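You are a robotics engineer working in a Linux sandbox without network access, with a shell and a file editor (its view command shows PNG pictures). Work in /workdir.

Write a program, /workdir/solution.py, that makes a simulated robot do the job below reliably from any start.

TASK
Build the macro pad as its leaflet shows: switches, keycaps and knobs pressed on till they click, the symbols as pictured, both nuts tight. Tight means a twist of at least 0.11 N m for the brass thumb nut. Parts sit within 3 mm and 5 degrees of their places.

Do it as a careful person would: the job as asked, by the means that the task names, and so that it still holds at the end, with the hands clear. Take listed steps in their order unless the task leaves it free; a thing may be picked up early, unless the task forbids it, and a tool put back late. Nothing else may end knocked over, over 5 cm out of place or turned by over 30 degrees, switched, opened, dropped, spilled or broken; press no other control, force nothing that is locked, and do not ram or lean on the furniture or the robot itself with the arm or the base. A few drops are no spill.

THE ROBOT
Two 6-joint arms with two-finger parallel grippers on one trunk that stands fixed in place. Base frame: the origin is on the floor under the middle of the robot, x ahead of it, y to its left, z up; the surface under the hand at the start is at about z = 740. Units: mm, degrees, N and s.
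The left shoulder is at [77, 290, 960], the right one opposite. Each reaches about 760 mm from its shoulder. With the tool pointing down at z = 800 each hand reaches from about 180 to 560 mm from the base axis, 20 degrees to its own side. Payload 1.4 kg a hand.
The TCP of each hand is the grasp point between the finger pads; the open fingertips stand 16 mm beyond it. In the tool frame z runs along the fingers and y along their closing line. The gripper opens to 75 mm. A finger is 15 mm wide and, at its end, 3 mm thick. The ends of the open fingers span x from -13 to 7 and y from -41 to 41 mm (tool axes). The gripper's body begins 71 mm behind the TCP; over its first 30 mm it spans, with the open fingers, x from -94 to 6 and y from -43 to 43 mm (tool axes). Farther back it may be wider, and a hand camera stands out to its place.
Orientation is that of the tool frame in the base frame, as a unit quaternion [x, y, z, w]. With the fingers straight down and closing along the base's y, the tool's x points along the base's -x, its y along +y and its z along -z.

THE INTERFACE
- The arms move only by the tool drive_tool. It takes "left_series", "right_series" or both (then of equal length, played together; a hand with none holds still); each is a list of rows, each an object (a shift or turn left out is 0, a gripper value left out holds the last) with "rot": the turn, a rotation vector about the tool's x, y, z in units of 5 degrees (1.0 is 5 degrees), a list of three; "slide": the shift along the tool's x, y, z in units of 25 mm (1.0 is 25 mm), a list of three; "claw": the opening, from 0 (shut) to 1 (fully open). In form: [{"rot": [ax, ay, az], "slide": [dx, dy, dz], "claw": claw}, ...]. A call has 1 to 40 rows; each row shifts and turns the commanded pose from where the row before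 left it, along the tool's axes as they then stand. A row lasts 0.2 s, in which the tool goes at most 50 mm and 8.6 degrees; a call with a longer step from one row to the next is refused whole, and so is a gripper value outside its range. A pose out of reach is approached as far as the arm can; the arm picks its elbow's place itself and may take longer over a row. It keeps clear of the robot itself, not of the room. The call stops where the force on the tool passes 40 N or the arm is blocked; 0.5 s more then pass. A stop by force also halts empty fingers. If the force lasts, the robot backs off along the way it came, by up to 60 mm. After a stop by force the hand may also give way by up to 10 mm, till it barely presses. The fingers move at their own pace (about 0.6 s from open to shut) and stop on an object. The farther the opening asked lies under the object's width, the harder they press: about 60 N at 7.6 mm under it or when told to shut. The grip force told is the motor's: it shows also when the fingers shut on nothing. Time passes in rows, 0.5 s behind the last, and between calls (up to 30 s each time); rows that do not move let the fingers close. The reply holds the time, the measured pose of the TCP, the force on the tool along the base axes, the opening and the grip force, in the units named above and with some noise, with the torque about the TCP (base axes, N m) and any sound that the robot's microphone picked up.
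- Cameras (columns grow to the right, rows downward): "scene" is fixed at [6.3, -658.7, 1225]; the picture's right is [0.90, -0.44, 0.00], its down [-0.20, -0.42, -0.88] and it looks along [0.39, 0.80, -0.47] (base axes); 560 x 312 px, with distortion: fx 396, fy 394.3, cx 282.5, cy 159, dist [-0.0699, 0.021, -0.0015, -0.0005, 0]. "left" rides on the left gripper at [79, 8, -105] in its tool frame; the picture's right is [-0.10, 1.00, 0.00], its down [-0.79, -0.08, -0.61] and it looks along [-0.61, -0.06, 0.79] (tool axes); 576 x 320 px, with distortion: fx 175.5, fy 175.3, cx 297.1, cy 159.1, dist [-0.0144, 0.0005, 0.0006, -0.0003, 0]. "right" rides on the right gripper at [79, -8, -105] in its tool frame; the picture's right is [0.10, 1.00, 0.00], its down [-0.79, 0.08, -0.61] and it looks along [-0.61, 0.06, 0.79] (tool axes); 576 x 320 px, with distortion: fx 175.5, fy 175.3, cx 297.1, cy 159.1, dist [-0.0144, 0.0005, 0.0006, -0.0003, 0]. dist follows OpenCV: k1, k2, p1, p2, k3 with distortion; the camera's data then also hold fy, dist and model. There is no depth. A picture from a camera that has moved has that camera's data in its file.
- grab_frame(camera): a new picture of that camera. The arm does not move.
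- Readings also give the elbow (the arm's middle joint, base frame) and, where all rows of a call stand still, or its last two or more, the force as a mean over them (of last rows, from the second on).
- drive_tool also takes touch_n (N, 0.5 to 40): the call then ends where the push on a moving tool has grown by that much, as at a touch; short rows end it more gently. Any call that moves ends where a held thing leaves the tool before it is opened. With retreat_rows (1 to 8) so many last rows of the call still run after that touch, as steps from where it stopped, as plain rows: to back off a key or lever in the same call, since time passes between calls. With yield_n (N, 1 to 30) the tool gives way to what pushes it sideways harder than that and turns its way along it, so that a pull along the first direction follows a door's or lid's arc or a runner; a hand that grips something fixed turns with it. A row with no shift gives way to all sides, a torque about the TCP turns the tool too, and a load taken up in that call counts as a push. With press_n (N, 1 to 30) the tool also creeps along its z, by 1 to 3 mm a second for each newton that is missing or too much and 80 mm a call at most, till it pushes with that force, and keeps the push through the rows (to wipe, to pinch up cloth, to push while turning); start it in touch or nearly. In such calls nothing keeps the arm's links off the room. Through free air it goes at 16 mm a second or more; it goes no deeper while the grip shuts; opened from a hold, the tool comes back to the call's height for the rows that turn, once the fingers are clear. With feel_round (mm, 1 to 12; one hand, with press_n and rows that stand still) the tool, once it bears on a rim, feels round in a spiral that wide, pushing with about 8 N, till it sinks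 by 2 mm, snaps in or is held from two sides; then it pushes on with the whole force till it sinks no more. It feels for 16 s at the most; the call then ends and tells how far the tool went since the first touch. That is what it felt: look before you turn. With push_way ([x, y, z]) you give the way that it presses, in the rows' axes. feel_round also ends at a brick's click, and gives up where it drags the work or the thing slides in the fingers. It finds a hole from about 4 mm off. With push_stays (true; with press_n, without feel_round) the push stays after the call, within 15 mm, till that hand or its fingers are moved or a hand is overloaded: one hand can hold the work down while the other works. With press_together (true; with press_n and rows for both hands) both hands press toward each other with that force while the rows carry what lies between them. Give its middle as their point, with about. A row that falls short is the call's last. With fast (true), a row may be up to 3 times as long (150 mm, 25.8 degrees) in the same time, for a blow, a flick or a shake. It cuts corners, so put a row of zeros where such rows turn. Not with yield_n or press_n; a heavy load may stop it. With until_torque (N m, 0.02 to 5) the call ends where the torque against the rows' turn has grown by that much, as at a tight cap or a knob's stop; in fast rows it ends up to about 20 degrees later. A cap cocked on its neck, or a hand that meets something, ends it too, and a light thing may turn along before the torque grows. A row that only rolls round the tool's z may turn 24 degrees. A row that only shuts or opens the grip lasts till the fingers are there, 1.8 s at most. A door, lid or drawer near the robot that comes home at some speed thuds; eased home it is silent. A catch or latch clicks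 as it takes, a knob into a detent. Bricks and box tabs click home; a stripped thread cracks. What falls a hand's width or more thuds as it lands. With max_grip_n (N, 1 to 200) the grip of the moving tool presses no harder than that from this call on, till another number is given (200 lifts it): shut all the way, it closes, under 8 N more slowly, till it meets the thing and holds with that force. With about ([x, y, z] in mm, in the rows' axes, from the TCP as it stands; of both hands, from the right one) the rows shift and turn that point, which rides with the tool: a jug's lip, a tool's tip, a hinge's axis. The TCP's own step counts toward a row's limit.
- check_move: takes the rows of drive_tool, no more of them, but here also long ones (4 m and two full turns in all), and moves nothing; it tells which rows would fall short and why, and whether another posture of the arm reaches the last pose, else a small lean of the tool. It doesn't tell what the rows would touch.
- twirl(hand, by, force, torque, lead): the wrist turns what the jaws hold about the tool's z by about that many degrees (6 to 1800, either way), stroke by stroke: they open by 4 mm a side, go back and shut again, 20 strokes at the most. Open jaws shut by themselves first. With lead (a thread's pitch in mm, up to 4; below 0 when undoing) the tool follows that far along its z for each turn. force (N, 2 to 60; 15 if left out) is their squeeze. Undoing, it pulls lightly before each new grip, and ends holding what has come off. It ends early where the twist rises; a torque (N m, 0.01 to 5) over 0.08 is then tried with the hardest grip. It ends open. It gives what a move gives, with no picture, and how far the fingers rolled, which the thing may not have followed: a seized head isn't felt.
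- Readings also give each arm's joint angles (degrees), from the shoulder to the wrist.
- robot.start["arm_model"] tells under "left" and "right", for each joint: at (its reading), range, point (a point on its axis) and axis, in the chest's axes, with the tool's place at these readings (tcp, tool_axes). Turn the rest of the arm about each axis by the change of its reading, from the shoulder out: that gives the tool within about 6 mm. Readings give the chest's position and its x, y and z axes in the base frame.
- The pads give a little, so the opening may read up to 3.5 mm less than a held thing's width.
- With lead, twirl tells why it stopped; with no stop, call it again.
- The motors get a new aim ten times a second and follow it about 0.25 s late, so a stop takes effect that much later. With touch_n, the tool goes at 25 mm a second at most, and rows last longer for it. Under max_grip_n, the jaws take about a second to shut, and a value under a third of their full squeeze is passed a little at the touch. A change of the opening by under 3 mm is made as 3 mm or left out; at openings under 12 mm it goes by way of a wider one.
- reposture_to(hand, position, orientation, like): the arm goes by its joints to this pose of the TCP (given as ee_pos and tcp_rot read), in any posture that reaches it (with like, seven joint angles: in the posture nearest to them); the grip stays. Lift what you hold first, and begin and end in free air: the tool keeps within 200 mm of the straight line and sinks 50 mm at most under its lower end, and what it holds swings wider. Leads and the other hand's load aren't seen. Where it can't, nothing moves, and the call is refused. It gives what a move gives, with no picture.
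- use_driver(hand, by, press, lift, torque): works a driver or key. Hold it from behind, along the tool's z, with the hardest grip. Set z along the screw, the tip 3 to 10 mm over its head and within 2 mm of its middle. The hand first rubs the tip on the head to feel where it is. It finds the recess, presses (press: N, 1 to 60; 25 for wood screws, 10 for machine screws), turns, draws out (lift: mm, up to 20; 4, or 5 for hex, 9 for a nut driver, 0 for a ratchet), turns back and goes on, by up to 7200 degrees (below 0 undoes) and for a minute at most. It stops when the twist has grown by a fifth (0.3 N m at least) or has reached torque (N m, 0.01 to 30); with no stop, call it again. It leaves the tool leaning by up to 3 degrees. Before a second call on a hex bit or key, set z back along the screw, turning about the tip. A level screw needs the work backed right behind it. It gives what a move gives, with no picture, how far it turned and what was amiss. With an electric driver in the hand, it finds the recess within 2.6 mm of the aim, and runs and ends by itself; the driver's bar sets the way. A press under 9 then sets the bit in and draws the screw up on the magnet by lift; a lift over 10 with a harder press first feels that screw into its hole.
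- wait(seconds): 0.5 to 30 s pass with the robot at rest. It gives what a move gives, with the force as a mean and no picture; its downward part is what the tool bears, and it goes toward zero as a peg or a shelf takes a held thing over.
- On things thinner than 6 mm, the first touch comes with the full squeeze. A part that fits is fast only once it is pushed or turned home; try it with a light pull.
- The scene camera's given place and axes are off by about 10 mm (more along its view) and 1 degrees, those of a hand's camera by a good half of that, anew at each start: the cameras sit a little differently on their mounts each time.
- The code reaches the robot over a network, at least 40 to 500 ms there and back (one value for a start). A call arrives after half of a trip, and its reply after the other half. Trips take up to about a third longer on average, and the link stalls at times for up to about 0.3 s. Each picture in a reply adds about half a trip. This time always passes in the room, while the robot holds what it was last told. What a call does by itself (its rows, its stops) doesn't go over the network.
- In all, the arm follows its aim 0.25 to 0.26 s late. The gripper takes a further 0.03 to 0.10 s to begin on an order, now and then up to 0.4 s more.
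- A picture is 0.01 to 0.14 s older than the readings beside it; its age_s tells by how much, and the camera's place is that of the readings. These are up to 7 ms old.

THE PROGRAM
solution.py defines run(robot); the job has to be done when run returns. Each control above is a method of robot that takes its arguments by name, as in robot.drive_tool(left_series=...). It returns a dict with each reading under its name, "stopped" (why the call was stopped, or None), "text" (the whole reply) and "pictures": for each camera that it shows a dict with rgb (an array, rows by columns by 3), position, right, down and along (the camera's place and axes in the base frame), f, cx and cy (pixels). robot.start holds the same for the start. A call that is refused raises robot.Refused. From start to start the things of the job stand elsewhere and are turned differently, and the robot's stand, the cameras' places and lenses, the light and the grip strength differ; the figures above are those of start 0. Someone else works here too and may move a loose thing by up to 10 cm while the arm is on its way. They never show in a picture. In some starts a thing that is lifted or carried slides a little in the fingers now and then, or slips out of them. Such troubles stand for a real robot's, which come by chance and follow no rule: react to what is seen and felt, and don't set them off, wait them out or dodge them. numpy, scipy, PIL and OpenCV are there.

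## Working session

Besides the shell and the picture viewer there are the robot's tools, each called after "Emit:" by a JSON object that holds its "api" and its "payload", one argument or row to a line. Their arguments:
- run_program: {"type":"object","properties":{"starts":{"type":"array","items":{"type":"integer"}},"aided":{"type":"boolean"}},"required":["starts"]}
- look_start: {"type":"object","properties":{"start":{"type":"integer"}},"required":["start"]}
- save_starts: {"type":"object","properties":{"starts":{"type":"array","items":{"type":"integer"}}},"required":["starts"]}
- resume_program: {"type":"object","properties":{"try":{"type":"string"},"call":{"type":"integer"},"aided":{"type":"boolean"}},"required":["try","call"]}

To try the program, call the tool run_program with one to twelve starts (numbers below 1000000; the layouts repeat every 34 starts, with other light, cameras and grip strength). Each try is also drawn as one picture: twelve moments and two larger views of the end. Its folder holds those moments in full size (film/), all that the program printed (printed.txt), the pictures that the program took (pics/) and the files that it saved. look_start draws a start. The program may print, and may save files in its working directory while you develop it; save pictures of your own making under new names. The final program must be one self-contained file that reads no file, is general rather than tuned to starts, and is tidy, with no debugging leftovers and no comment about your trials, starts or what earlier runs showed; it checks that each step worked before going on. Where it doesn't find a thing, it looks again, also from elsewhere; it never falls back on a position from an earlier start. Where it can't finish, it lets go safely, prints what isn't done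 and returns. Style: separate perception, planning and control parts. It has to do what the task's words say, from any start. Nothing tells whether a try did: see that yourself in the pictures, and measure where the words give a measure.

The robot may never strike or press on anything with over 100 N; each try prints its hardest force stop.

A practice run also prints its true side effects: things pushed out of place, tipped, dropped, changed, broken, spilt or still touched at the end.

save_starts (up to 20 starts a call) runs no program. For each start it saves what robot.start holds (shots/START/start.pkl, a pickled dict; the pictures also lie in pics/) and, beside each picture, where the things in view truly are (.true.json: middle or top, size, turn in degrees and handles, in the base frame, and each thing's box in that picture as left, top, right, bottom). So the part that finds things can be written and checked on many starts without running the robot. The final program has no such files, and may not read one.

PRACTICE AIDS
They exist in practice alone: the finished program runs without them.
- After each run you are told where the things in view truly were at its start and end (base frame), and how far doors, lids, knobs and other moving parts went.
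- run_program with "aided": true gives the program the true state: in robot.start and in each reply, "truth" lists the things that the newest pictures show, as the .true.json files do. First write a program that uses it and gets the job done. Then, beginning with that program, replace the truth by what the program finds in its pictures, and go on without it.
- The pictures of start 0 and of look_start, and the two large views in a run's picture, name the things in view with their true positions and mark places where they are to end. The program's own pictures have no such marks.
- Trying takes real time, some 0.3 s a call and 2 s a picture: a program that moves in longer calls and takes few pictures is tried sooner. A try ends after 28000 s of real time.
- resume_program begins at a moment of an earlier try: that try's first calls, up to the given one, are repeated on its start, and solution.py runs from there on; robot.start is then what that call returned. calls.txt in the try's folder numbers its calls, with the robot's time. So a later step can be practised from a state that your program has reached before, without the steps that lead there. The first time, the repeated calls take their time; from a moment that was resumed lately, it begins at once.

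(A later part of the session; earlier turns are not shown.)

View /workdir/runs/031_start4/film.png

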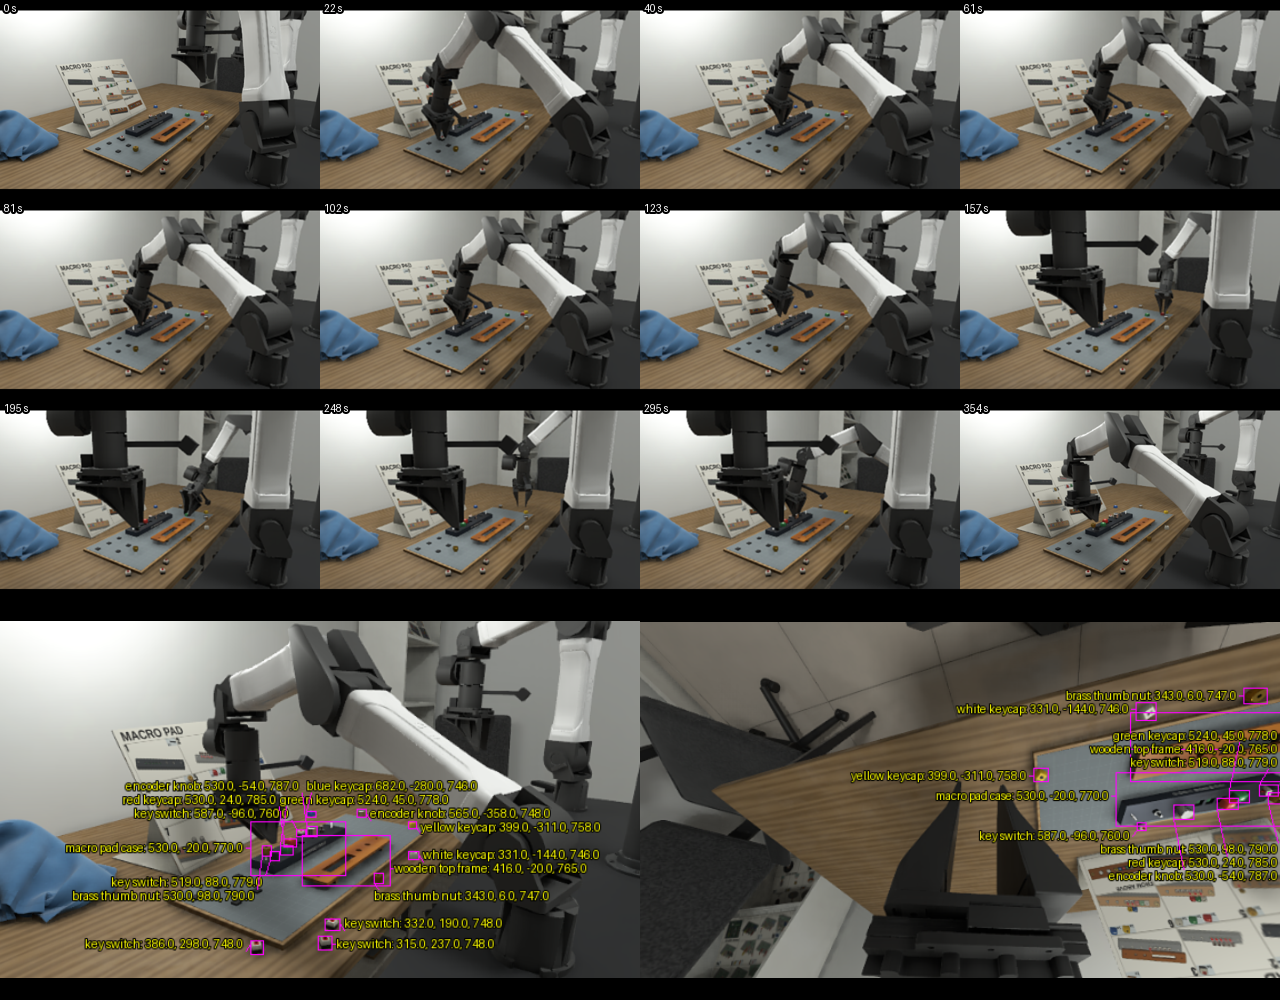

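```bash
cd /workdir; ls; wc -l src/*.py dev/*.py; ls runs | tail -20
```

```text
__pycache__
dev
mont.py
pics
runs
shots
solution.py
src
start0
tr.py
up.py
v
   182 src/a_geometry.py
   135 src/b_models.py
   331 src/c_tracking.py
   198 src/d_parts.py
    92 src/e_estimation.py
   286 src/g_planning.py
   203 src/h_arm.py
   100 src/i_cell.py
   187 src/j_skills.py
    11 dev/clut.py
    21 dev/cm.py
    30 dev/data.py
   112 dev/ex.py
    41 dev/ex2.py
    51 dev/ex3.py
    36 dev/exp0.py
    13 dev/f1.py
    38 dev/f2.py
    13 dev/f3.py
    20 dev/f4.py
    20 dev/hb.py
    21 dev/hb2.py
     8 dev/hb3.py
    19 dev/id.py
    13 dev/id2.py
    10 dev/id3.py
     5 dev/id4.py
    52 dev/kin0.py
    15 dev/lib.py
    21 dev/m1.py
    28 dev/m2.py
    16 dev/m3.py
   145 dev/old_geometry.py
   113 dev/parts0.py
    12 dev/plan.py
    16 dev/plot.py
    21 dev/r1.py
    21 dev/reach.py
    25 dev/rec.py
    14 dev/s1.py
    16 dev/s2.py
    24 dev/t1.py
    33 dev/t2.py
    25 dev/t3.py
    11 dev/top.py
    51 dev/vis0.py
  2855 total
023_start4
024_start22
025_start22
026_start22
026_start4
027_start22
027_start29
027_start4
028_start22
028_start29
028_start4
029_start4
030_start15
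030_start22
030_start29
030_start4
031_start15
031_start22
031_start29
031_start4
```

```bash
cd /workdir; cat src/a_geometry.py src/b_models.py
```

```text
import cv2
import numpy as np
from scipy.spatial.transform import Rotation

# =============================================================================
# Geometry
# =============================================================================
UP = np.array([0.0, 0.0, 1.0])
HANDS = ("left", "right")


def unit(v):
    v = np.asarray(v, float)
    return v / np.maximum(np.linalg.norm(v, axis=-1, keepdims=True), 1e-12)


def turn(axis, angle):
    """Rotation matrix about a unit axis, angle in radians."""
    x, y, z = axis
    c, s = np.cos(angle), np.sin(angle)
    k = 1 - c
    return np.array([[c + x * x * k, x * y * k - z * s, x * z * k + y * s],
                     [y * x * k + z * s, c + y * y * k, y * z * k - x * s],
                     [z * x * k - y * s, z * y * k + x * s, c + z * z * k]])


def exp_rot(w):
    return cv2.Rodrigues(np.asarray(w, float))[0]


def log_rot(R):
    w = 0.5 * np.array([R[2, 1] - R[1, 2], R[0, 2] - R[2, 0], R[1, 0] - R[0, 1]])
    s, c = np.linalg.norm(w), 0.5 * (np.trace(R) - 1)
    if c < -0.99:
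        return Rotation.from_matrix(R).as_rotvec()
    return w * (np.arctan2(s, c) / s) if s > 1e-12 else w


def rot_x(deg):
    return turn((1, 0, 0), np.radians(deg))


def rot_y(deg):
    return turn((0, 1, 0), np.radians(deg))


def rot_z(deg):
    return turn((0, 0, 1), np.radians(deg))


def pose(R=np.eye(3), p=(0, 0, 0)):
    T = np.eye(4)
    T[:3, :3], T[:3, 3] = R, p
    return T


def inverse(T):
    return pose(T[:3, :3].T, -T[:3, :3].T @ T[:3, 3])


def apply(T, points):
    return np.asarray(points, float) @ T[:3, :3].T + T[:3, 3]


def shifted(T, d):
    return pose(T[:3, :3], T[:3, 3] + d)


def raised(T, height):
    return shifted(T, height * UP)


def nudged(T, x):
    """T shifted by x[:3] and turned about its own origin by x[3:], both in the outer axes."""
    return pose(exp_rot(x[3:6]) @ T[:3, :3], T[:3, 3] + x[:3])


def difference(A, B):
    """The nudge that takes pose A to pose B."""
    return np.r_[B[:3, 3] - A[:3, 3], log_rot(B[:3, :3] @ A[:3, :3].T)]


def carry(offset):
    """Turns a small nudge of one point of a rigid body into that of the point at this offset."""
    G = np.eye(6)
    G[:3, 3:] = np.cross(np.eye(3), offset).T
    return G


def yaw_of(T):
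    return np.degrees(np.arctan2(T[1, 0], T[0, 0]))


def tilt_of(T):
    """Angle between the z axis of T and the vertical, in degrees."""
    return np.degrees(np.arccos(np.clip(T[2, 2], -1, 1)))


def wrap(deg, period=360):
    return (deg + period / 2) % period - period / 2


def tool_down(yaw=0.0, lean=0.0):
    """Tool axes pointing down; a positive lean lowers the camera's side of the hand."""
    return rot_z(yaw) @ rot_y(-lean) @ np.diag([-1.0, 1.0, -1.0])


class Kinematics:
    """One arm's six joints, from the model that the robot gives at the start."""
    JOINTS = [0, 1, 3, 4, 5, 6]

    def __init__(self, start, hand):
        model = start["arm_model"][hand]
        chest = pose(np.array(start["chest axes"], float).T, start["chest position"])
        self.zero = np.radians(model["at"])[self.JOINTS]
        self.low, self.high = np.radians(model["range"])[self.JOINTS].T
        self.points = apply(chest, np.array(model["point"])[self.JOINTS])
        self.axes = unit(np.array(model["axis"])[self.JOINTS] @ chest[:3, :3].T)
        axes = Rotation.from_matrix(chest[:3, :3] @ np.array(model["tool_axes"]).T).as_matrix()
        self.tool = pose(axes, apply(chest, model["tcp"]))
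        wrist = self.points[4] + self.axes[4] * ((self.points[5] - self.points[4]) @ self.axes[4])
        outward = unit(np.cross(self.axes[1], UP))
        self.wrist = apply(inverse(self.tool), wrist)
        self.links = self._flat(np.diff(np.vstack([self.points[:4], wrist]), axis=0), outward)
        self.swing = self._flat(self.axes[4], outward)
        self.offsets = self.zero - self._angles(self.tool[:3, :3], self.tool[:3, 3])[0]

    def chain(self, q):
        """Tool pose, and the axis and a point of every joint."""
        R, p, axes, points = np.eye(3), np.zeros(3), [], []
        for axis, point, angle in zip(self.axes, self.points, q - self.zero):
            axes.append(R @ axis)
            points.append(R @ point + p)
            R = R @ turn(axis, angle)
            p = points[-1] - R @ point
        return pose(R, p) @ self.tool, np.array(axes), np.array(points)

    def forward(self, q):
        return self.chain(q)[0]

    def jacobian(self, q):
        T, a, points = self.chain(q)
        r = T[:3, 3] - points
        swing = a[:, [1, 2, 0]] * r[:, [2, 0, 1]] - a[:, [2, 0, 1]] * r[:, [1, 2, 0]]
        return T, np.vstack([swing.T, a.T])

    def _flat(self, v, outward):
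        """A vector in the arm's upright plane as a complex number."""
        return (v * outward).sum(-1) + 1j * v[..., 2]

    def _angles(self, R, p):
        """The joint angles but for a constant each, in closed form, and the elbow's cosine."""
        wrist = R @ self.wrist + p - self.points[0]
        outward = unit(wrist * (1, 1, 0))
        side = np.cross(UP, outward)
        roll = R @ (self.axes[5] @ self.tool[:3, :3])
        swing = unit(np.cross(side, roll)) * np.sign(np.cross(self.axes[1], self.axes[5]) @ self.axes[4])
        pitch = self._flat(swing, outward) / self.swing
        span = self._flat(wrist, outward) - self.links[0] - self.links[3] * pitch
        upper, lower = np.abs(self.links[1:3])
        cosine = (np.abs(span) ** 2 - upper ** 2 - lower ** 2) / (2 * upper * lower)
        elbow = np.arccos(np.clip(cosine, -1, 1))
        shoulder = -np.angle(span) - np.angle(upper + lower * np.exp(1j * elbow))

        def between(a, b, axis):
            return np.arctan2((np.cross(a, b) * axis).sum(-1), (a * b).sum(-1))

        return np.stack([np.arctan2(outward[..., 1], outward[..., 0]) * self.axes[0, 2], shoulder, elbow,
                         -np.angle(pitch) - shoulder - elbow, between(side, roll, swing),
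                         between(swing, R[..., 0], roll)], -1), cosine

    def solve(self, T):
        """Joint angles for one tool pose or a stack of them; out of reach, the elbow's is overstretched."""
        q, cosine = self._angles(T[..., :3, :3], T[..., :3, 3])
        q[..., 2] -= np.maximum(cosine - 1, 0)
        middle = (self.low + self.high) / 2
        return middle + wrap(q + self.offsets - middle, 2 * np.pi)

    def margin(self, q):
        """How far (degrees) the joints stay from their limits and the elbow from being stretched."""
        limits = np.minimum(q - self.low, self.high - q).min(-1)
        return np.degrees(np.minimum(limits, q[..., 2] - self.offsets[2] - 0.2))


# =============================================================================
# What the things look like (mm). The world frame lies in the middle of the
# board's top: x toward the leaflet, y along the board to the left, z up.
# =============================================================================
TABLE_Z = -12.0
BOARD = np.array([120.0, 300.0])          # half sizes
MAT = np.array([114.0, 294.0])
PADS = [(75, 275), (75, 225), (75, 175), (10, 250), (10, 200)]
PAD_HALF, PAD_HEIGHT = 7.0, 3.5
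RAILS_Y = (-85.0, 85.0)

# The case's frame lies in the middle of its top, the wooden frame's in the middle of its underside.
PLATE = np.array([28.0, 133.0])
CASE_HEIGHT, FRAME_HEIGHT, RAIL_HEIGHT = 19.0, 6.0, 10.0
SOCKETS_Y = 44.0 + 19.05 * np.array([2, 1, 0, -1, -2])
SOCKET_HALF = 7.2
SHAFTS_Y, SHAFT_HEIGHT = (-35.0, -75.0), 18.0
STUDS_Y, STUD_HEIGHT = (118.0, -118.0), 18.0
WINDOW_Y, WINDOW = 44.0, np.array([10.0, 48.1])

# A finger in the tool frame: its flat front, then (z, x of its back edge, thickness) from the tip upward.
FINGER_FRONT, FINGER_TIP, WIDEST = 7.0, 16.0, 75.0
FINGER = np.array([(16, -4, 2.85), (-12, -25, 7.7), (-47.6, -45, 21.9), (-62, -52, 25)])
PALM = np.array([(-94, -47, -135), (8, 47, -62)], float)
CAMERA = np.array([(62, -26, -128), (98, 26, -92)], float)
WRIST = np.array([(-35, -35, -230), (35, 35, -135)], float)
PLINTH = (160.0, 860.0)                   # the front and the top of what the arms stand on, in the base frame


def ground(points):
    """The height of the table, the board or one of its pads under these points."""
    xy = np.asarray(points, float)[..., :2]
    on_pad = (np.abs(xy[..., None, :] - PADS).max(-1) < PAD_HALF).any(-1)
    return np.where((np.abs(xy) < BOARD).all(-1), on_pad * PAD_HEIGHT, TABLE_Z)


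def material(colour, brightness, tint, gloss=0.0):
    """Mean and inverse covariance of a face's colour, as a multiple of the mat's."""
    colour = np.array(colour, float)
    return colour, np.linalg.inv(brightness ** 2 * np.outer(colour, colour) + gloss ** 2 + tint ** 2 * np.eye(3))


MATERIALS = {
    "ground": material((1, 1, 1), 3, 3),
    "black": material((0.35, 0.33, 0.33), 0.4, 0.05),
    "hole": material((0.25, 0.2, 0.15), 0.5, 0.12),
    "milky": material((1.5, 1.35, 1.25), 0.35, 0.08),
    "stem": material((1.1, 0.35, 0.3), 0.35, 0.1, 0.1),
    "brass": material((1.1, 0.65, 0.2), 0.6, 0.1, 0.1),
    "steel": material((1.2, 1.1, 1.0), 0.6, 0.15),
    "ink": material((0.4, 0.35, 0.25), 0.5, 0.15),
    "paint": material((1.8, 1.7, 1.6), 0.3, 0.15),
    "white": material((1.6, 1.45, 1.35), 0.35, 0.08),
    "green": material((0.45, 0.95, 0.5), 0.35, 0.08, 0.1),
    "red": material((1.4, 0.35, 0.3), 0.35, 0.08, 0.1),
    "blue": material((0.35, 0.6, 1.1), 0.35, 0.08, 0.1),
    "yellow": material((1.7, 1.2, 0.25), 0.35, 0.1, 0.1),
}


def square(half, z):
    return np.array([(half, -half, z), (half, half, z), (-half, half, z), (-half, -half, z)], float)


def circle(radius, z, count=16):
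    angles = np.linspace(0, 2 * np.pi, count, endpoint=False)
    radius *= 1 + 3.3 / count ** 2
    return np.c_[radius * np.cos(angles), radius * np.sin(angles), np.full(count, z)]


def block(low, high, stuff):
    """The faces of a convex block between two rings, as (corners, material)."""
    walls = [(np.array([low[i - 1], low[i], high[i], high[i - 1]]), stuff) for i in range(len(low))]
    return walls + [(low[::-1], stuff), (high, stuff)]


def bar(left, right, half_left, half_right):
    """A piece of a symbol that is symmetric about the x axis."""
    return [(left, -half_left), (right, -half_right), (right, half_right), (left, half_left)]


class Kind:
    """A kind of small part: blocks stacked along z, the origin in the middle. `period` is the turn about z
    that leaves it as it was (0: any) and `tilts` are the ways in which it may lie."""

    def __init__(self, name, family, count, height, width, period, tilts, faces):
        self.name, self.family, self.count, self.period, self.tilts = name, family, count, period, tilts
        self.height, self.width = height, width
        self.rests = [tilt for tilt in tilts if tilt % 180 == 0 or tilt > 60]
        faces = [(points - height / 2 * UP, stuff) for points, stuff in faces]
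        self.points = np.vstack([points for points, _ in faces])
        ends = np.cumsum([len(points) for points, _ in faces])
        self.spans = [slice(a, b) for a, b in zip(np.r_[0, ends], ends)]
        self.middles = np.array([points.mean(0) for points, _ in faces])
        self.normals = unit([np.cross(np.roll(points, 1, 0), points).sum(0) for points, _ in faces])
        stuffs = ["ground"] + [stuff for _, stuff in faces]
        self.labels = [stuffs.index(stuff) if stuff in ("ink", "paint") else i for i, stuff in enumerate(stuffs)][1:]
        self.colours, self.firmness = (np.array([MATERIALS[stuff][i] for stuff in stuffs]) for i in (0, 1))

    def depth(self, R):
        """How far the lowest point lies under the middle."""
        return -(self.points @ R[2]).min()

    def attitudes(self):
        for tilt in self.tilts:
            upright = tilt % 180 == 0
            period = min(self.period, 90 if tilt else 360) if upright else 360
            for yaw in np.arange(0, period or 1, 15 if upright else 20):
                yield rot_z(yaw) @ rot_x(tilt)


def keycap(colour, stuff, *symbol):
    faces = block(square(9, 0), square(7.1, 12), colour) + [(square(2.4, -0.1)[::-1], "hole")]
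    faces += [(np.c_[piece, np.full(len(piece), 12.1)], stuff) for piece in symbol]
    return Kind(f"{colour} keycap", "keycap", 1, 12.0, 18.0, 360, (0, 180, 100, 48), faces)


SWITCH = Kind("switch", "switch", 5, 16.0, 15.4, 90, (0, 80, 105, 35),
              block(square(6.6, 0), square(7.3, 7), "black") + block(square(7.3, 7), square(5.65, 12.3), "milky")
              + [(square(3.4, 12.4), "stem")] + block(square(1.7, 12.4), square(1.7, 15.6), "stem"))
NUT = Kind("nut", "nut", 2, 14.0, 17.0, 0, (0, 180, 90, 45),
           block(circle(6, 0, 12), circle(6, 4, 12), "brass") + block(circle(8.45, 4), circle(8.45, 14), "brass")
           + [(circle(2.4, 14.1, 8), "hole"), (circle(2.4, -0.1, 8)[::-1], "hole")])
KNOB = Kind("knob", "knob", 2, 17.0, 21.5, 0, (0, 180, 88, 45),
            block(circle(10.9, 0), circle(10.3, 17), "steel") + [(circle(3.2, -0.1, 8)[::-1], "hole")])
# From left to right on the finished pad; each symbol stands upright when its x points to the right.
KEYCAPS = [keycap("white", "ink", bar(-3.4, -2.1, 3.2, 3.2), bar(-1.9, 3.3, 0, 3.2)),
           keycap("green", "paint", bar(-2.5, 4.3, 3.9, 0)),
           keycap("red", "paint", bar(-4.8, -2.6, 1.4, 1.4), bar(-2.6, 0.1, 1.4, 3.7), bar(1.1, 4.9, 0.75, 0.75)),
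           keycap("blue", "paint", bar(-4.6, 1.5, 2.5, 2.5), bar(1.2, 4.7, 0, 2.5)),
           keycap("yellow", "ink", [(-2.6, -3.6), (2.6, -3.6), (2.6, 0.2), (-2.6, 0.2)],
                  [(-4.1, 0.1), (4.1, 0.1), (0, 4.2)])]
KINDS = [SWITCH, NUT, KNOB] + KEYCAPS
```

```bash
cd /workdir; cat src/c_tracking.py
```

```text
# =============================================================================
# Perception: pictures, and the poses of the large things from their edges
# =============================================================================
class Picture:
    """A hand camera's picture, with its lens and its pose in the world."""
    blur = 0.7

    def __init__(self, data):
        self.rgb = np.asarray(data["rgb"], np.float32)
        self.height, self.width = self.rgb.shape[:2]
        self.K = np.array([[data["f"], 0, data["cx"]], [0, data.get("fy", data["f"]), data["cy"]], [0, 0, 1]])
        self.dist = np.array(data.get("dist", np.zeros(5)), float)
        axes = np.array([data["right"], data["down"], data["along"]]).T
        self.reported = pose(Rotation.from_matrix(axes).as_matrix(), data["position"])
        self.pose = self.reported
        self.hidden = np.zeros((self.height, self.width), np.uint8)

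    @property
    def eye(self):
        return self.pose[:3, 3]

    def local(self, points):
        return (np.asarray(points, float) - self.eye) @ self.pose[:3, :3]

    def project(self, points):
        return self.project_local(self.local(points))

    def project_local(self, X):
        depth = np.maximum(X[..., 2], 1.0)
        x, y = X[..., 0] / depth, X[..., 1] / depth
        k1, k2, p1, p2 = self.dist[:4]
        r = np.minimum(x * x + y * y, 6.0)
        gain = 1 + k1 * r + k2 * r * r
        near = r < 6
        u = x * gain + near * (2 * p1 * x * y + p2 * (r + 2 * x * x))
        v = y * gain + near * (p1 * (r + 2 * y * y) + 2 * p2 * x * y)
        return np.stack([self.K[0, 0] * u + self.K[0, 2], self.K[1, 1] * v + self.K[1, 2]], -1)

    def rays(self, uv):
        xy = cv2.undistortPoints(np.array(uv, float).reshape(-1, 1, 2), self.K, self.dist).reshape(-1, 2)
        return np.c_[xy, np.ones(len(xy))] @ self.pose[:3, :3].T

    def on_level(self, uv, z):
        """Where the rays through these pixels meet the level z."""
        rays = self.rays(uv)
        return self.eye + rays * ((z - self.eye[2]) / np.minimum(rays[:, 2:], -1e-3))

    def sample(self, uv, image=None):
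        uv = uv.astype(np.float32)
        return cv2.remap(self.rgb if image is None else image, uv[..., 0], uv[..., 1], cv2.INTER_LINEAR,
                         borderMode=cv2.BORDER_REPLICATE)

    def outline(self, points):
        return cv2.convexHull(self.project(points).astype(np.float32))[:, 0]

    def hide(self, points, margin=1):
        """Marks the convex hull of the points as covered."""
        outline = [np.rint(np.clip(self.outline(points), -5000, 5000) * 8).astype(np.int32)]
        cv2.fillPoly(self.hidden, outline, 1, shift=3)
        cv2.polylines(self.hidden, outline, True, 1, 2 * margin, shift=3)

    def shows(self, uv):
        """Which pixels lie in the picture and off the robot's own hand."""
        uv = np.clip(uv, -9, 9999).astype(np.float32)
        flat = uv.reshape(-1, uv.shape[-2], 2)
        blocked = cv2.remap(self.hidden, flat[..., 0], flat[..., 1], cv2.INTER_NEAREST, borderValue=1)
        return blocked.reshape(uv.shape[:-1]) == 0


OUTLINE, CREASE, LINE = range(3)
WARM = np.array([1.0, 0.0, -1.0])
BRIGHT = np.array([1.0, 1.0, 1.0]) / 3
BLUISH = np.array([0.0, -0.5, 1.5])


def edge(a, b, face, other, contrast, kind=OUTLINE, spacing=4.0):
    """Samples along an edge between two faces, one to a row. `contrast` weighs the colours so that
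    the step from outside to inside comes to about 1 or more, as a share of the brightness."""
    a, b = np.array(a, float), np.array(b, float)
    count = max(2, round(np.linalg.norm(b - a) / spacing))
    points = a + np.outer((np.arange(count) + 0.5) / count, b - a)
    return np.c_[points, np.tile(np.r_[unit(b - a), face, other, contrast, kind], (count, 1))]


def rim(middle, half, z, face, contrast, kind=OUTLINE, hole=False, spacing=4.0, trim=0.0):
    """The four edges round a level rectangle, or round a rectangular hole."""
    rows = []
    for side in np.array([[1, 0, 0], [0, 1, 0], [-1, 0, 0], [0, -1, 0]], float):
        along = np.cross(UP, side)
        size = np.r_[half, 0]
        centre, reach = np.r_[middle, z] + side * size, along * (size - trim)
        rows.append(edge(centre - reach, centre + reach, face, -side if hole else side, contrast, kind, spacing))
    return np.vstack(rows)


def round_hole(y, radius, z, contrast):
    angles = np.linspace(0, 2 * np.pi, int(radius * 3) + 3, endpoint=False)
    out = np.c_[np.cos(angles), np.sin(angles), 0 * angles]
    same = np.ones((len(out), 1))
    return np.c_[out * radius + (0, y, z), np.cross(UP, out), same * UP, -out, same * contrast, same * CREASE]


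def board_edges():
    rows = [rim((0, 0), MAT, 0, UP, -WARM / 0.25, CREASE, spacing=5)]
    for x in np.arange(-106, 100, 20.0):
        rows.append(edge((x, -286, 0), (x, 274, 0), UP, (1, 0, 0), BRIGHT / 0.03, LINE, 10))
    for y in np.arange(-286, 280, 20.0):
        rows.append(edge((-106, y, 0), (94, y, 0), UP, (0, 1, 0), BRIGHT / 0.03, LINE, 10))
    for pad in PADS:
        rows += [rim(pad, (PAD_HALF, PAD_HALF), z, face, -BRIGHT / 0.4, trim=1)
                 for z, face in ((PAD_HEIGHT, UP), (0, -UP))]
    return np.vstack(rows)


def case_edges(open_sockets=range(5), bare=True):
    rows = [rim((0, 0), PLATE, -CASE_HEIGHT, -UP, -BRIGHT / 0.35, spacing=3)]
    if bare:
        rows.append(rim((0, 0), PLATE, 0, UP, -BRIGHT / 0.35, spacing=3))
        rows += [rim((0, SOCKETS_Y[i]), (SOCKET_HALF, SOCKET_HALF), 0, UP, BLUISH / 0.4, CREASE, True, 3, 1)
                 for i in open_sockets]
    return np.vstack(rows)


def frame_edges(loose=True):
    rows = [rim((0, 0), PLATE, z, face, WARM / 0.5, spacing=3, trim=4) for z, face in ((FRAME_HEIGHT, UP), (0, -UP))]
    rows.append(rim((0, WINDOW_Y), WINDOW, FRAME_HEIGHT, UP, WARM / 0.5, hole=True, spacing=3, trim=1))
    if loose:
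        rows += [round_hole(y, 3.0, FRAME_HEIGHT, WARM / 0.6) for y in STUDS_Y]
        rows += [round_hole(y, 6.2, FRAME_HEIGHT, WARM / 0.6) for y in SHAFTS_Y]
    return np.vstack(rows)


def finger_edges(opening):
    rows, dark, front = [], -BRIGHT / 0.5, (1, 0, 0)
    for side in (-1, 1):
        outer = [(FINGER_FRONT, side * (opening / 2 + thick), z) for z, _, thick in FINGER]
        inner = [(FINGER_FRONT, side * opening / 2, z) for z, _, _ in FINGER]
        back = [(x, side * opening / 2, z) for z, x, _ in FINGER]
        inward = (0, -side, 0)
        rows += [edge(outer[0], outer[1], front, unit((0, side, 0.17)), dark, spacing=2),
                 edge(outer[1], outer[2], front, unit((0, side, 0.4)), dark, spacing=2)[:10],
                 edge(inner[0], inner[1], front, inward, dark, spacing=2),
                 edge(inner[0], back[0], inward, UP, dark, spacing=2)[1:],
                 edge(back[0], back[1], inward, (-0.8, 0, 0.6), dark, spacing=2)]
    return np.vstack(rows)


def corners(low, high):
    return np.array(np.meshgrid(*zip(low, high))).reshape(3, -1).T.astype(float)


def hand_hulls(opening):
    """The fingers and the palm as convex sets of points in the tool frame."""
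    hulls = [corners(*PALM), corners((-52, -opening / 2 - 26, -80), (8, opening / 2 + 26, -58))]
    for side in (-1, 1):
        rings = [corners((x, side * opening / 2, z), (FINGER_FRONT, side * (opening / 2 + thick), z))
                 for z, x, thick in FINGER]
        hulls += [np.vstack(pair) for pair in zip(rings, rings[1:])]
    return hulls


def box(T, low, high):
    """A box as its middle's pose and its half sizes."""
    low, high = np.array(low, float), np.array(high, float)
    return T @ pose(p=(low + high) / 2), (high - low) / 2


def frame_boxes():
    """The wooden frame as four boxes round its window."""
    (x, y), (a, b) = PLATE, WINDOW
    spans = [(-x, -y, -a, y), (a, -y, x, y), (-a, -y, a, WINDOW_Y - b), (-a, WINDOW_Y + b, a, y)]
    return [box(np.eye(4), (x0, y0, 0), (x1, y1, FRAME_HEIGHT)) for x0, y0, x1, y1 in spans]


def behind(eye, points, boxes):
    """Which points are hidden from the eye by one of the boxes."""
    hidden = np.zeros(len(points), bool)
    for T, half in boxes:
        start = (eye - T[:3, 3]) @ T[:3, :3]
        ray = (points - eye) @ T[:3, :3] + 1e-9
        a, b = (-half - start) / ray, (half - start) / ray
        enter, leave = np.minimum(a, b).max(1), np.maximum(a, b).min(1)
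        hidden |= (enter < leave) & (leave > 0) & (enter < 1)
    return hidden


def spread(shift, turn_deg):
    """Covariance of a pose from its spread in mm and degrees (one value, or one for each axis)."""
    return np.diag(np.r_[np.broadcast_to(shift, 3), np.radians(np.broadcast_to(turn_deg, 3))] ** 2 + 1e-12)


class Body:
    """A rigid thing that is followed by its edges; without a covariance it stands fixed."""

    def __init__(self, edges, T=np.eye(4), covariance=None, boxes=()):
        self.edges, self.pose, self.covariance, self.boxes = edges, T, covariance, boxes
        self.seen = self.found = 0

    def solids(self):
        return [(self.pose @ T, half) for T, half in self.boxes]


class EdgeFit:
    """Moves the camera and the free bodies till their edges lie on those of the picture."""
    STEP = 0.5

    def __init__(self, picture, covariance, bodies, screens=()):
        self.picture, self.bodies, self.screens = picture, bodies, list(screens)
        self.free = [picture] + [body for body in bodies if body.covariance is not None]
        self.first = [thing.pose for thing in self.free]
        self.prior = np.zeros((6 * len(self.free),) * 2)
        for i, block in enumerate([covariance] + [body.covariance for body in self.free[1:]]):
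            self.prior[6 * i:6 * i + 6, 6 * i:6 * i + 6] = block
        self.root = np.linalg.cholesky(self.prior)
        self.x = np.zeros(len(self.prior))
        self.covariance = self.prior

    def _set(self, x):
        self.x = x
        for thing, first, step in zip(self.free, self.first, (self.root @ x).reshape(-1, 6)):
            thing.pose = nudged(first, step)

    def _look(self, reach, lines):
        """For every visible sample: how the picture answers along its normal, and its Jacobian."""
        picture = self.picture
        owner = np.concatenate([np.full(len(body.edges), i) for i, body in enumerate(self.bodies)])
        rows = np.vstack([np.c_[apply(body.pose, body.edges[:, :3]),
                                (body.edges[:, 3:12].reshape(-1, 3) @ body.pose[:3, :3].T).reshape(-1, 9),
                                body.edges[:, 12:]] for body in self.bodies])
        X, kind = rows[:, :3], rows[:, 15]
        view = unit(picture.eye - X)
        front, other = (view * rows[:, 6:9]).sum(1), (view * rows[:, 9:12]).sum(1)
        local = picture.local(X)
        keep = np.where(kind == OUTLINE, front * other < 0, front > 0.15) & (local[:, 2] > 20)
        keep &= (kind != LINE) | (lines & (front * picture.K[0, 0] > 0.45 * local[:, 2]))
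        keep[keep] = picture.shows(picture.project_local(local[keep])[None])[0] if keep.any() else []
        outward = np.where(kind[:, None] == OUTLINE, rows[:, 6:9] + rows[:, 9:12], rows[:, 9:12])
        boxes = self.screens + [solid for body in self.bodies for solid in body.solids()]
        keep[keep] = ~behind(picture.eye, X[keep] + 0.8 * outward[keep] + 0.2 * view[keep], boxes)
        rows, X, kind, local, owner, outward = (a[keep] for a in (rows, X, kind, local, owner, outward))
        if not len(rows):
            return None

        uv = picture.project_local(local)
        tangent = unit(picture.project(X + 0.5 * rows[:, 3:6]) - uv)
        normal = tangent[:, ::-1] * (1, -1)
        normal *= np.sign(((picture.project(X + outward) - uv) * normal).sum(1))[:, None]
        offsets = np.arange(-reach - 2, reach + 2.1, self.STEP)
        path = uv[:, None] + normal[:, None] * offsets[:, None]
        width = np.where(kind == LINE, 2.5, 1.0)[:, None, None] * tangent[:, None]
        colours = sum(picture.sample(path + k * width) for k in (-1, -0.5, 0, 0.5, 1)) / 5
        value = np.einsum("ijk,ik->ij", colours, rows[:, 12:15])
        light = colours.mean(2)
        light = (light[:, :-8] + light[:, 8:]) / 2 + 10
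        step = value[:, 2:-6] - value[:, 6:-2]
        ridge = value[:, 4:-4] - (value[:, :-8] + value[:, 8:]) / 2
        answer = np.where(kind[:, None] == LINE, ridge, step)
        clear = picture.shows(path)
        answer *= clear[:, :-8] & clear[:, 8:]

        pull = np.c_[normal, -(normal * local[:, :2]).sum(1) / local[:, 2]] * picture.K[0, 0] / local[:, 2:]
        pull = pull @ picture.pose[:3, :3].T
        J = np.zeros((len(X), len(self.x)))
        J[:, :6] = -np.c_[pull, np.cross(X - picture.eye, pull)]
        for i, body in enumerate(self.free[1:], 1):
            own = owner == self.bodies.index(body)
            J[own, 6 * i:6 * i + 6] = np.c_[pull, np.cross(X - body.pose[:3, 3], pull)][own]
        return offsets[4:-4], answer, answer / light, J @ self.root, kind, owner

    def search(self, reach):
        """Finds the best match within the priors, from far off, by ever narrower random trials."""
        seen = self._look(reach, False)
        if seen is None:
            return
        offsets, _, strength, J, _, _ = seen
        strength, J = strength[::2], J[::2]
        score = np.clip(strength - 0.2, 0, 0.8).astype(np.float32)
        random = np.random.default_rng(0)
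        mean, root = self.x, 1.3 * np.eye(len(self.x))
        for blur in reach / self.STEP * 0.3 * 0.72 ** np.arange(7):
            width = 2 * int(blur) + 1
            soft = cv2.blur(cv2.dilate(score, np.ones((1, width))), (width, 1), borderType=cv2.BORDER_CONSTANT)
            trials = mean + random.standard_normal((500, len(mean))) @ root.T
            index = np.rint(((trials - self.x) @ J.T - offsets[0]) / self.STEP).astype(int)
            total = soft[np.arange(len(J)), np.clip(index, 0, len(offsets) - 1)].sum(1) - 0.5 * (trials ** 2).sum(1)
            best = trials[np.argsort(-total)[:40]]
            mean = best.mean(0)
            root = np.linalg.cholesky(0.75 * np.cov(best.T) + 0.25 * root @ root.T)
        self._set(mean)

    def refine(self, reach, lines=False):
        """Robust least squares on the nearest edges."""
        seen = self._look(reach, lines)
        if seen is None:
            return
        offsets, answer, strength, J, kind, owner = seen
        peak = (answer[:, 1:-1] >= answer[:, :-2]) & (answer[:, 1:-1] > answer[:, 2:])
        peak &= (answer[:, :-2] > 0) & (answer[:, 2:] > 0) & (strength[:, 1:-1] > 0.35)
        merit = peak * np.minimum(strength[:, 1:-1], 1.5) * np.exp(-0.5 * (offsets[1:-1] / (0.7 * reach)) ** 2)
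        at, each = merit.argmax(1) + 1, np.arange(len(J))
        left, top, right = (answer[each, at + k] for k in (-1, 0, 1))
        miss = offsets[at] + self.STEP * 0.5 * (left - right) / np.minimum(left - 2 * top + right, -1e-6)
        trust = peak.any(1) * np.minimum(strength[each, at], 1) / np.where(kind == LINE, 0.9, 0.7) ** 2
        step = np.zeros(len(self.x))
        for scale in np.geomspace(max(reach / 2, 0.4), max(reach / 6, 0.4), 5):
            weight = trust / (1 + ((miss - J @ step) / scale) ** 2) ** 2
            normal = (J.T * weight) @ J + np.eye(len(step))
            step = np.linalg.solve(normal, (J.T * weight) @ miss - self.x)
        self.covariance = self.root @ np.linalg.solve(normal, self.root.T)
        good = (trust > 0) & (np.abs(miss - J @ step) < 0.8)
        for i, body in enumerate(self.bodies):
            own = (owner == i) & (kind != LINE)
            body.seen, body.found = own.sum(), (own & good).sum()
        self._set(self.x + step)

    def run(self, reach):
        while reach > 5:
            self.search(reach)
            reach /= 2.5
        for reach, lines in ((4, False), (2.5, False), (2, True), (1.5, True)):
            self.refine(reach, lines)
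        return self

    def block(self, thing):
        i = 6 * self.free.index(thing)
        return self.covariance[i:i + 6, i:i + 6]

    def share_found(self):
        return sum(body.found for body in self.bodies) / (sum(body.seen for body in self.bodies) + 10)
```

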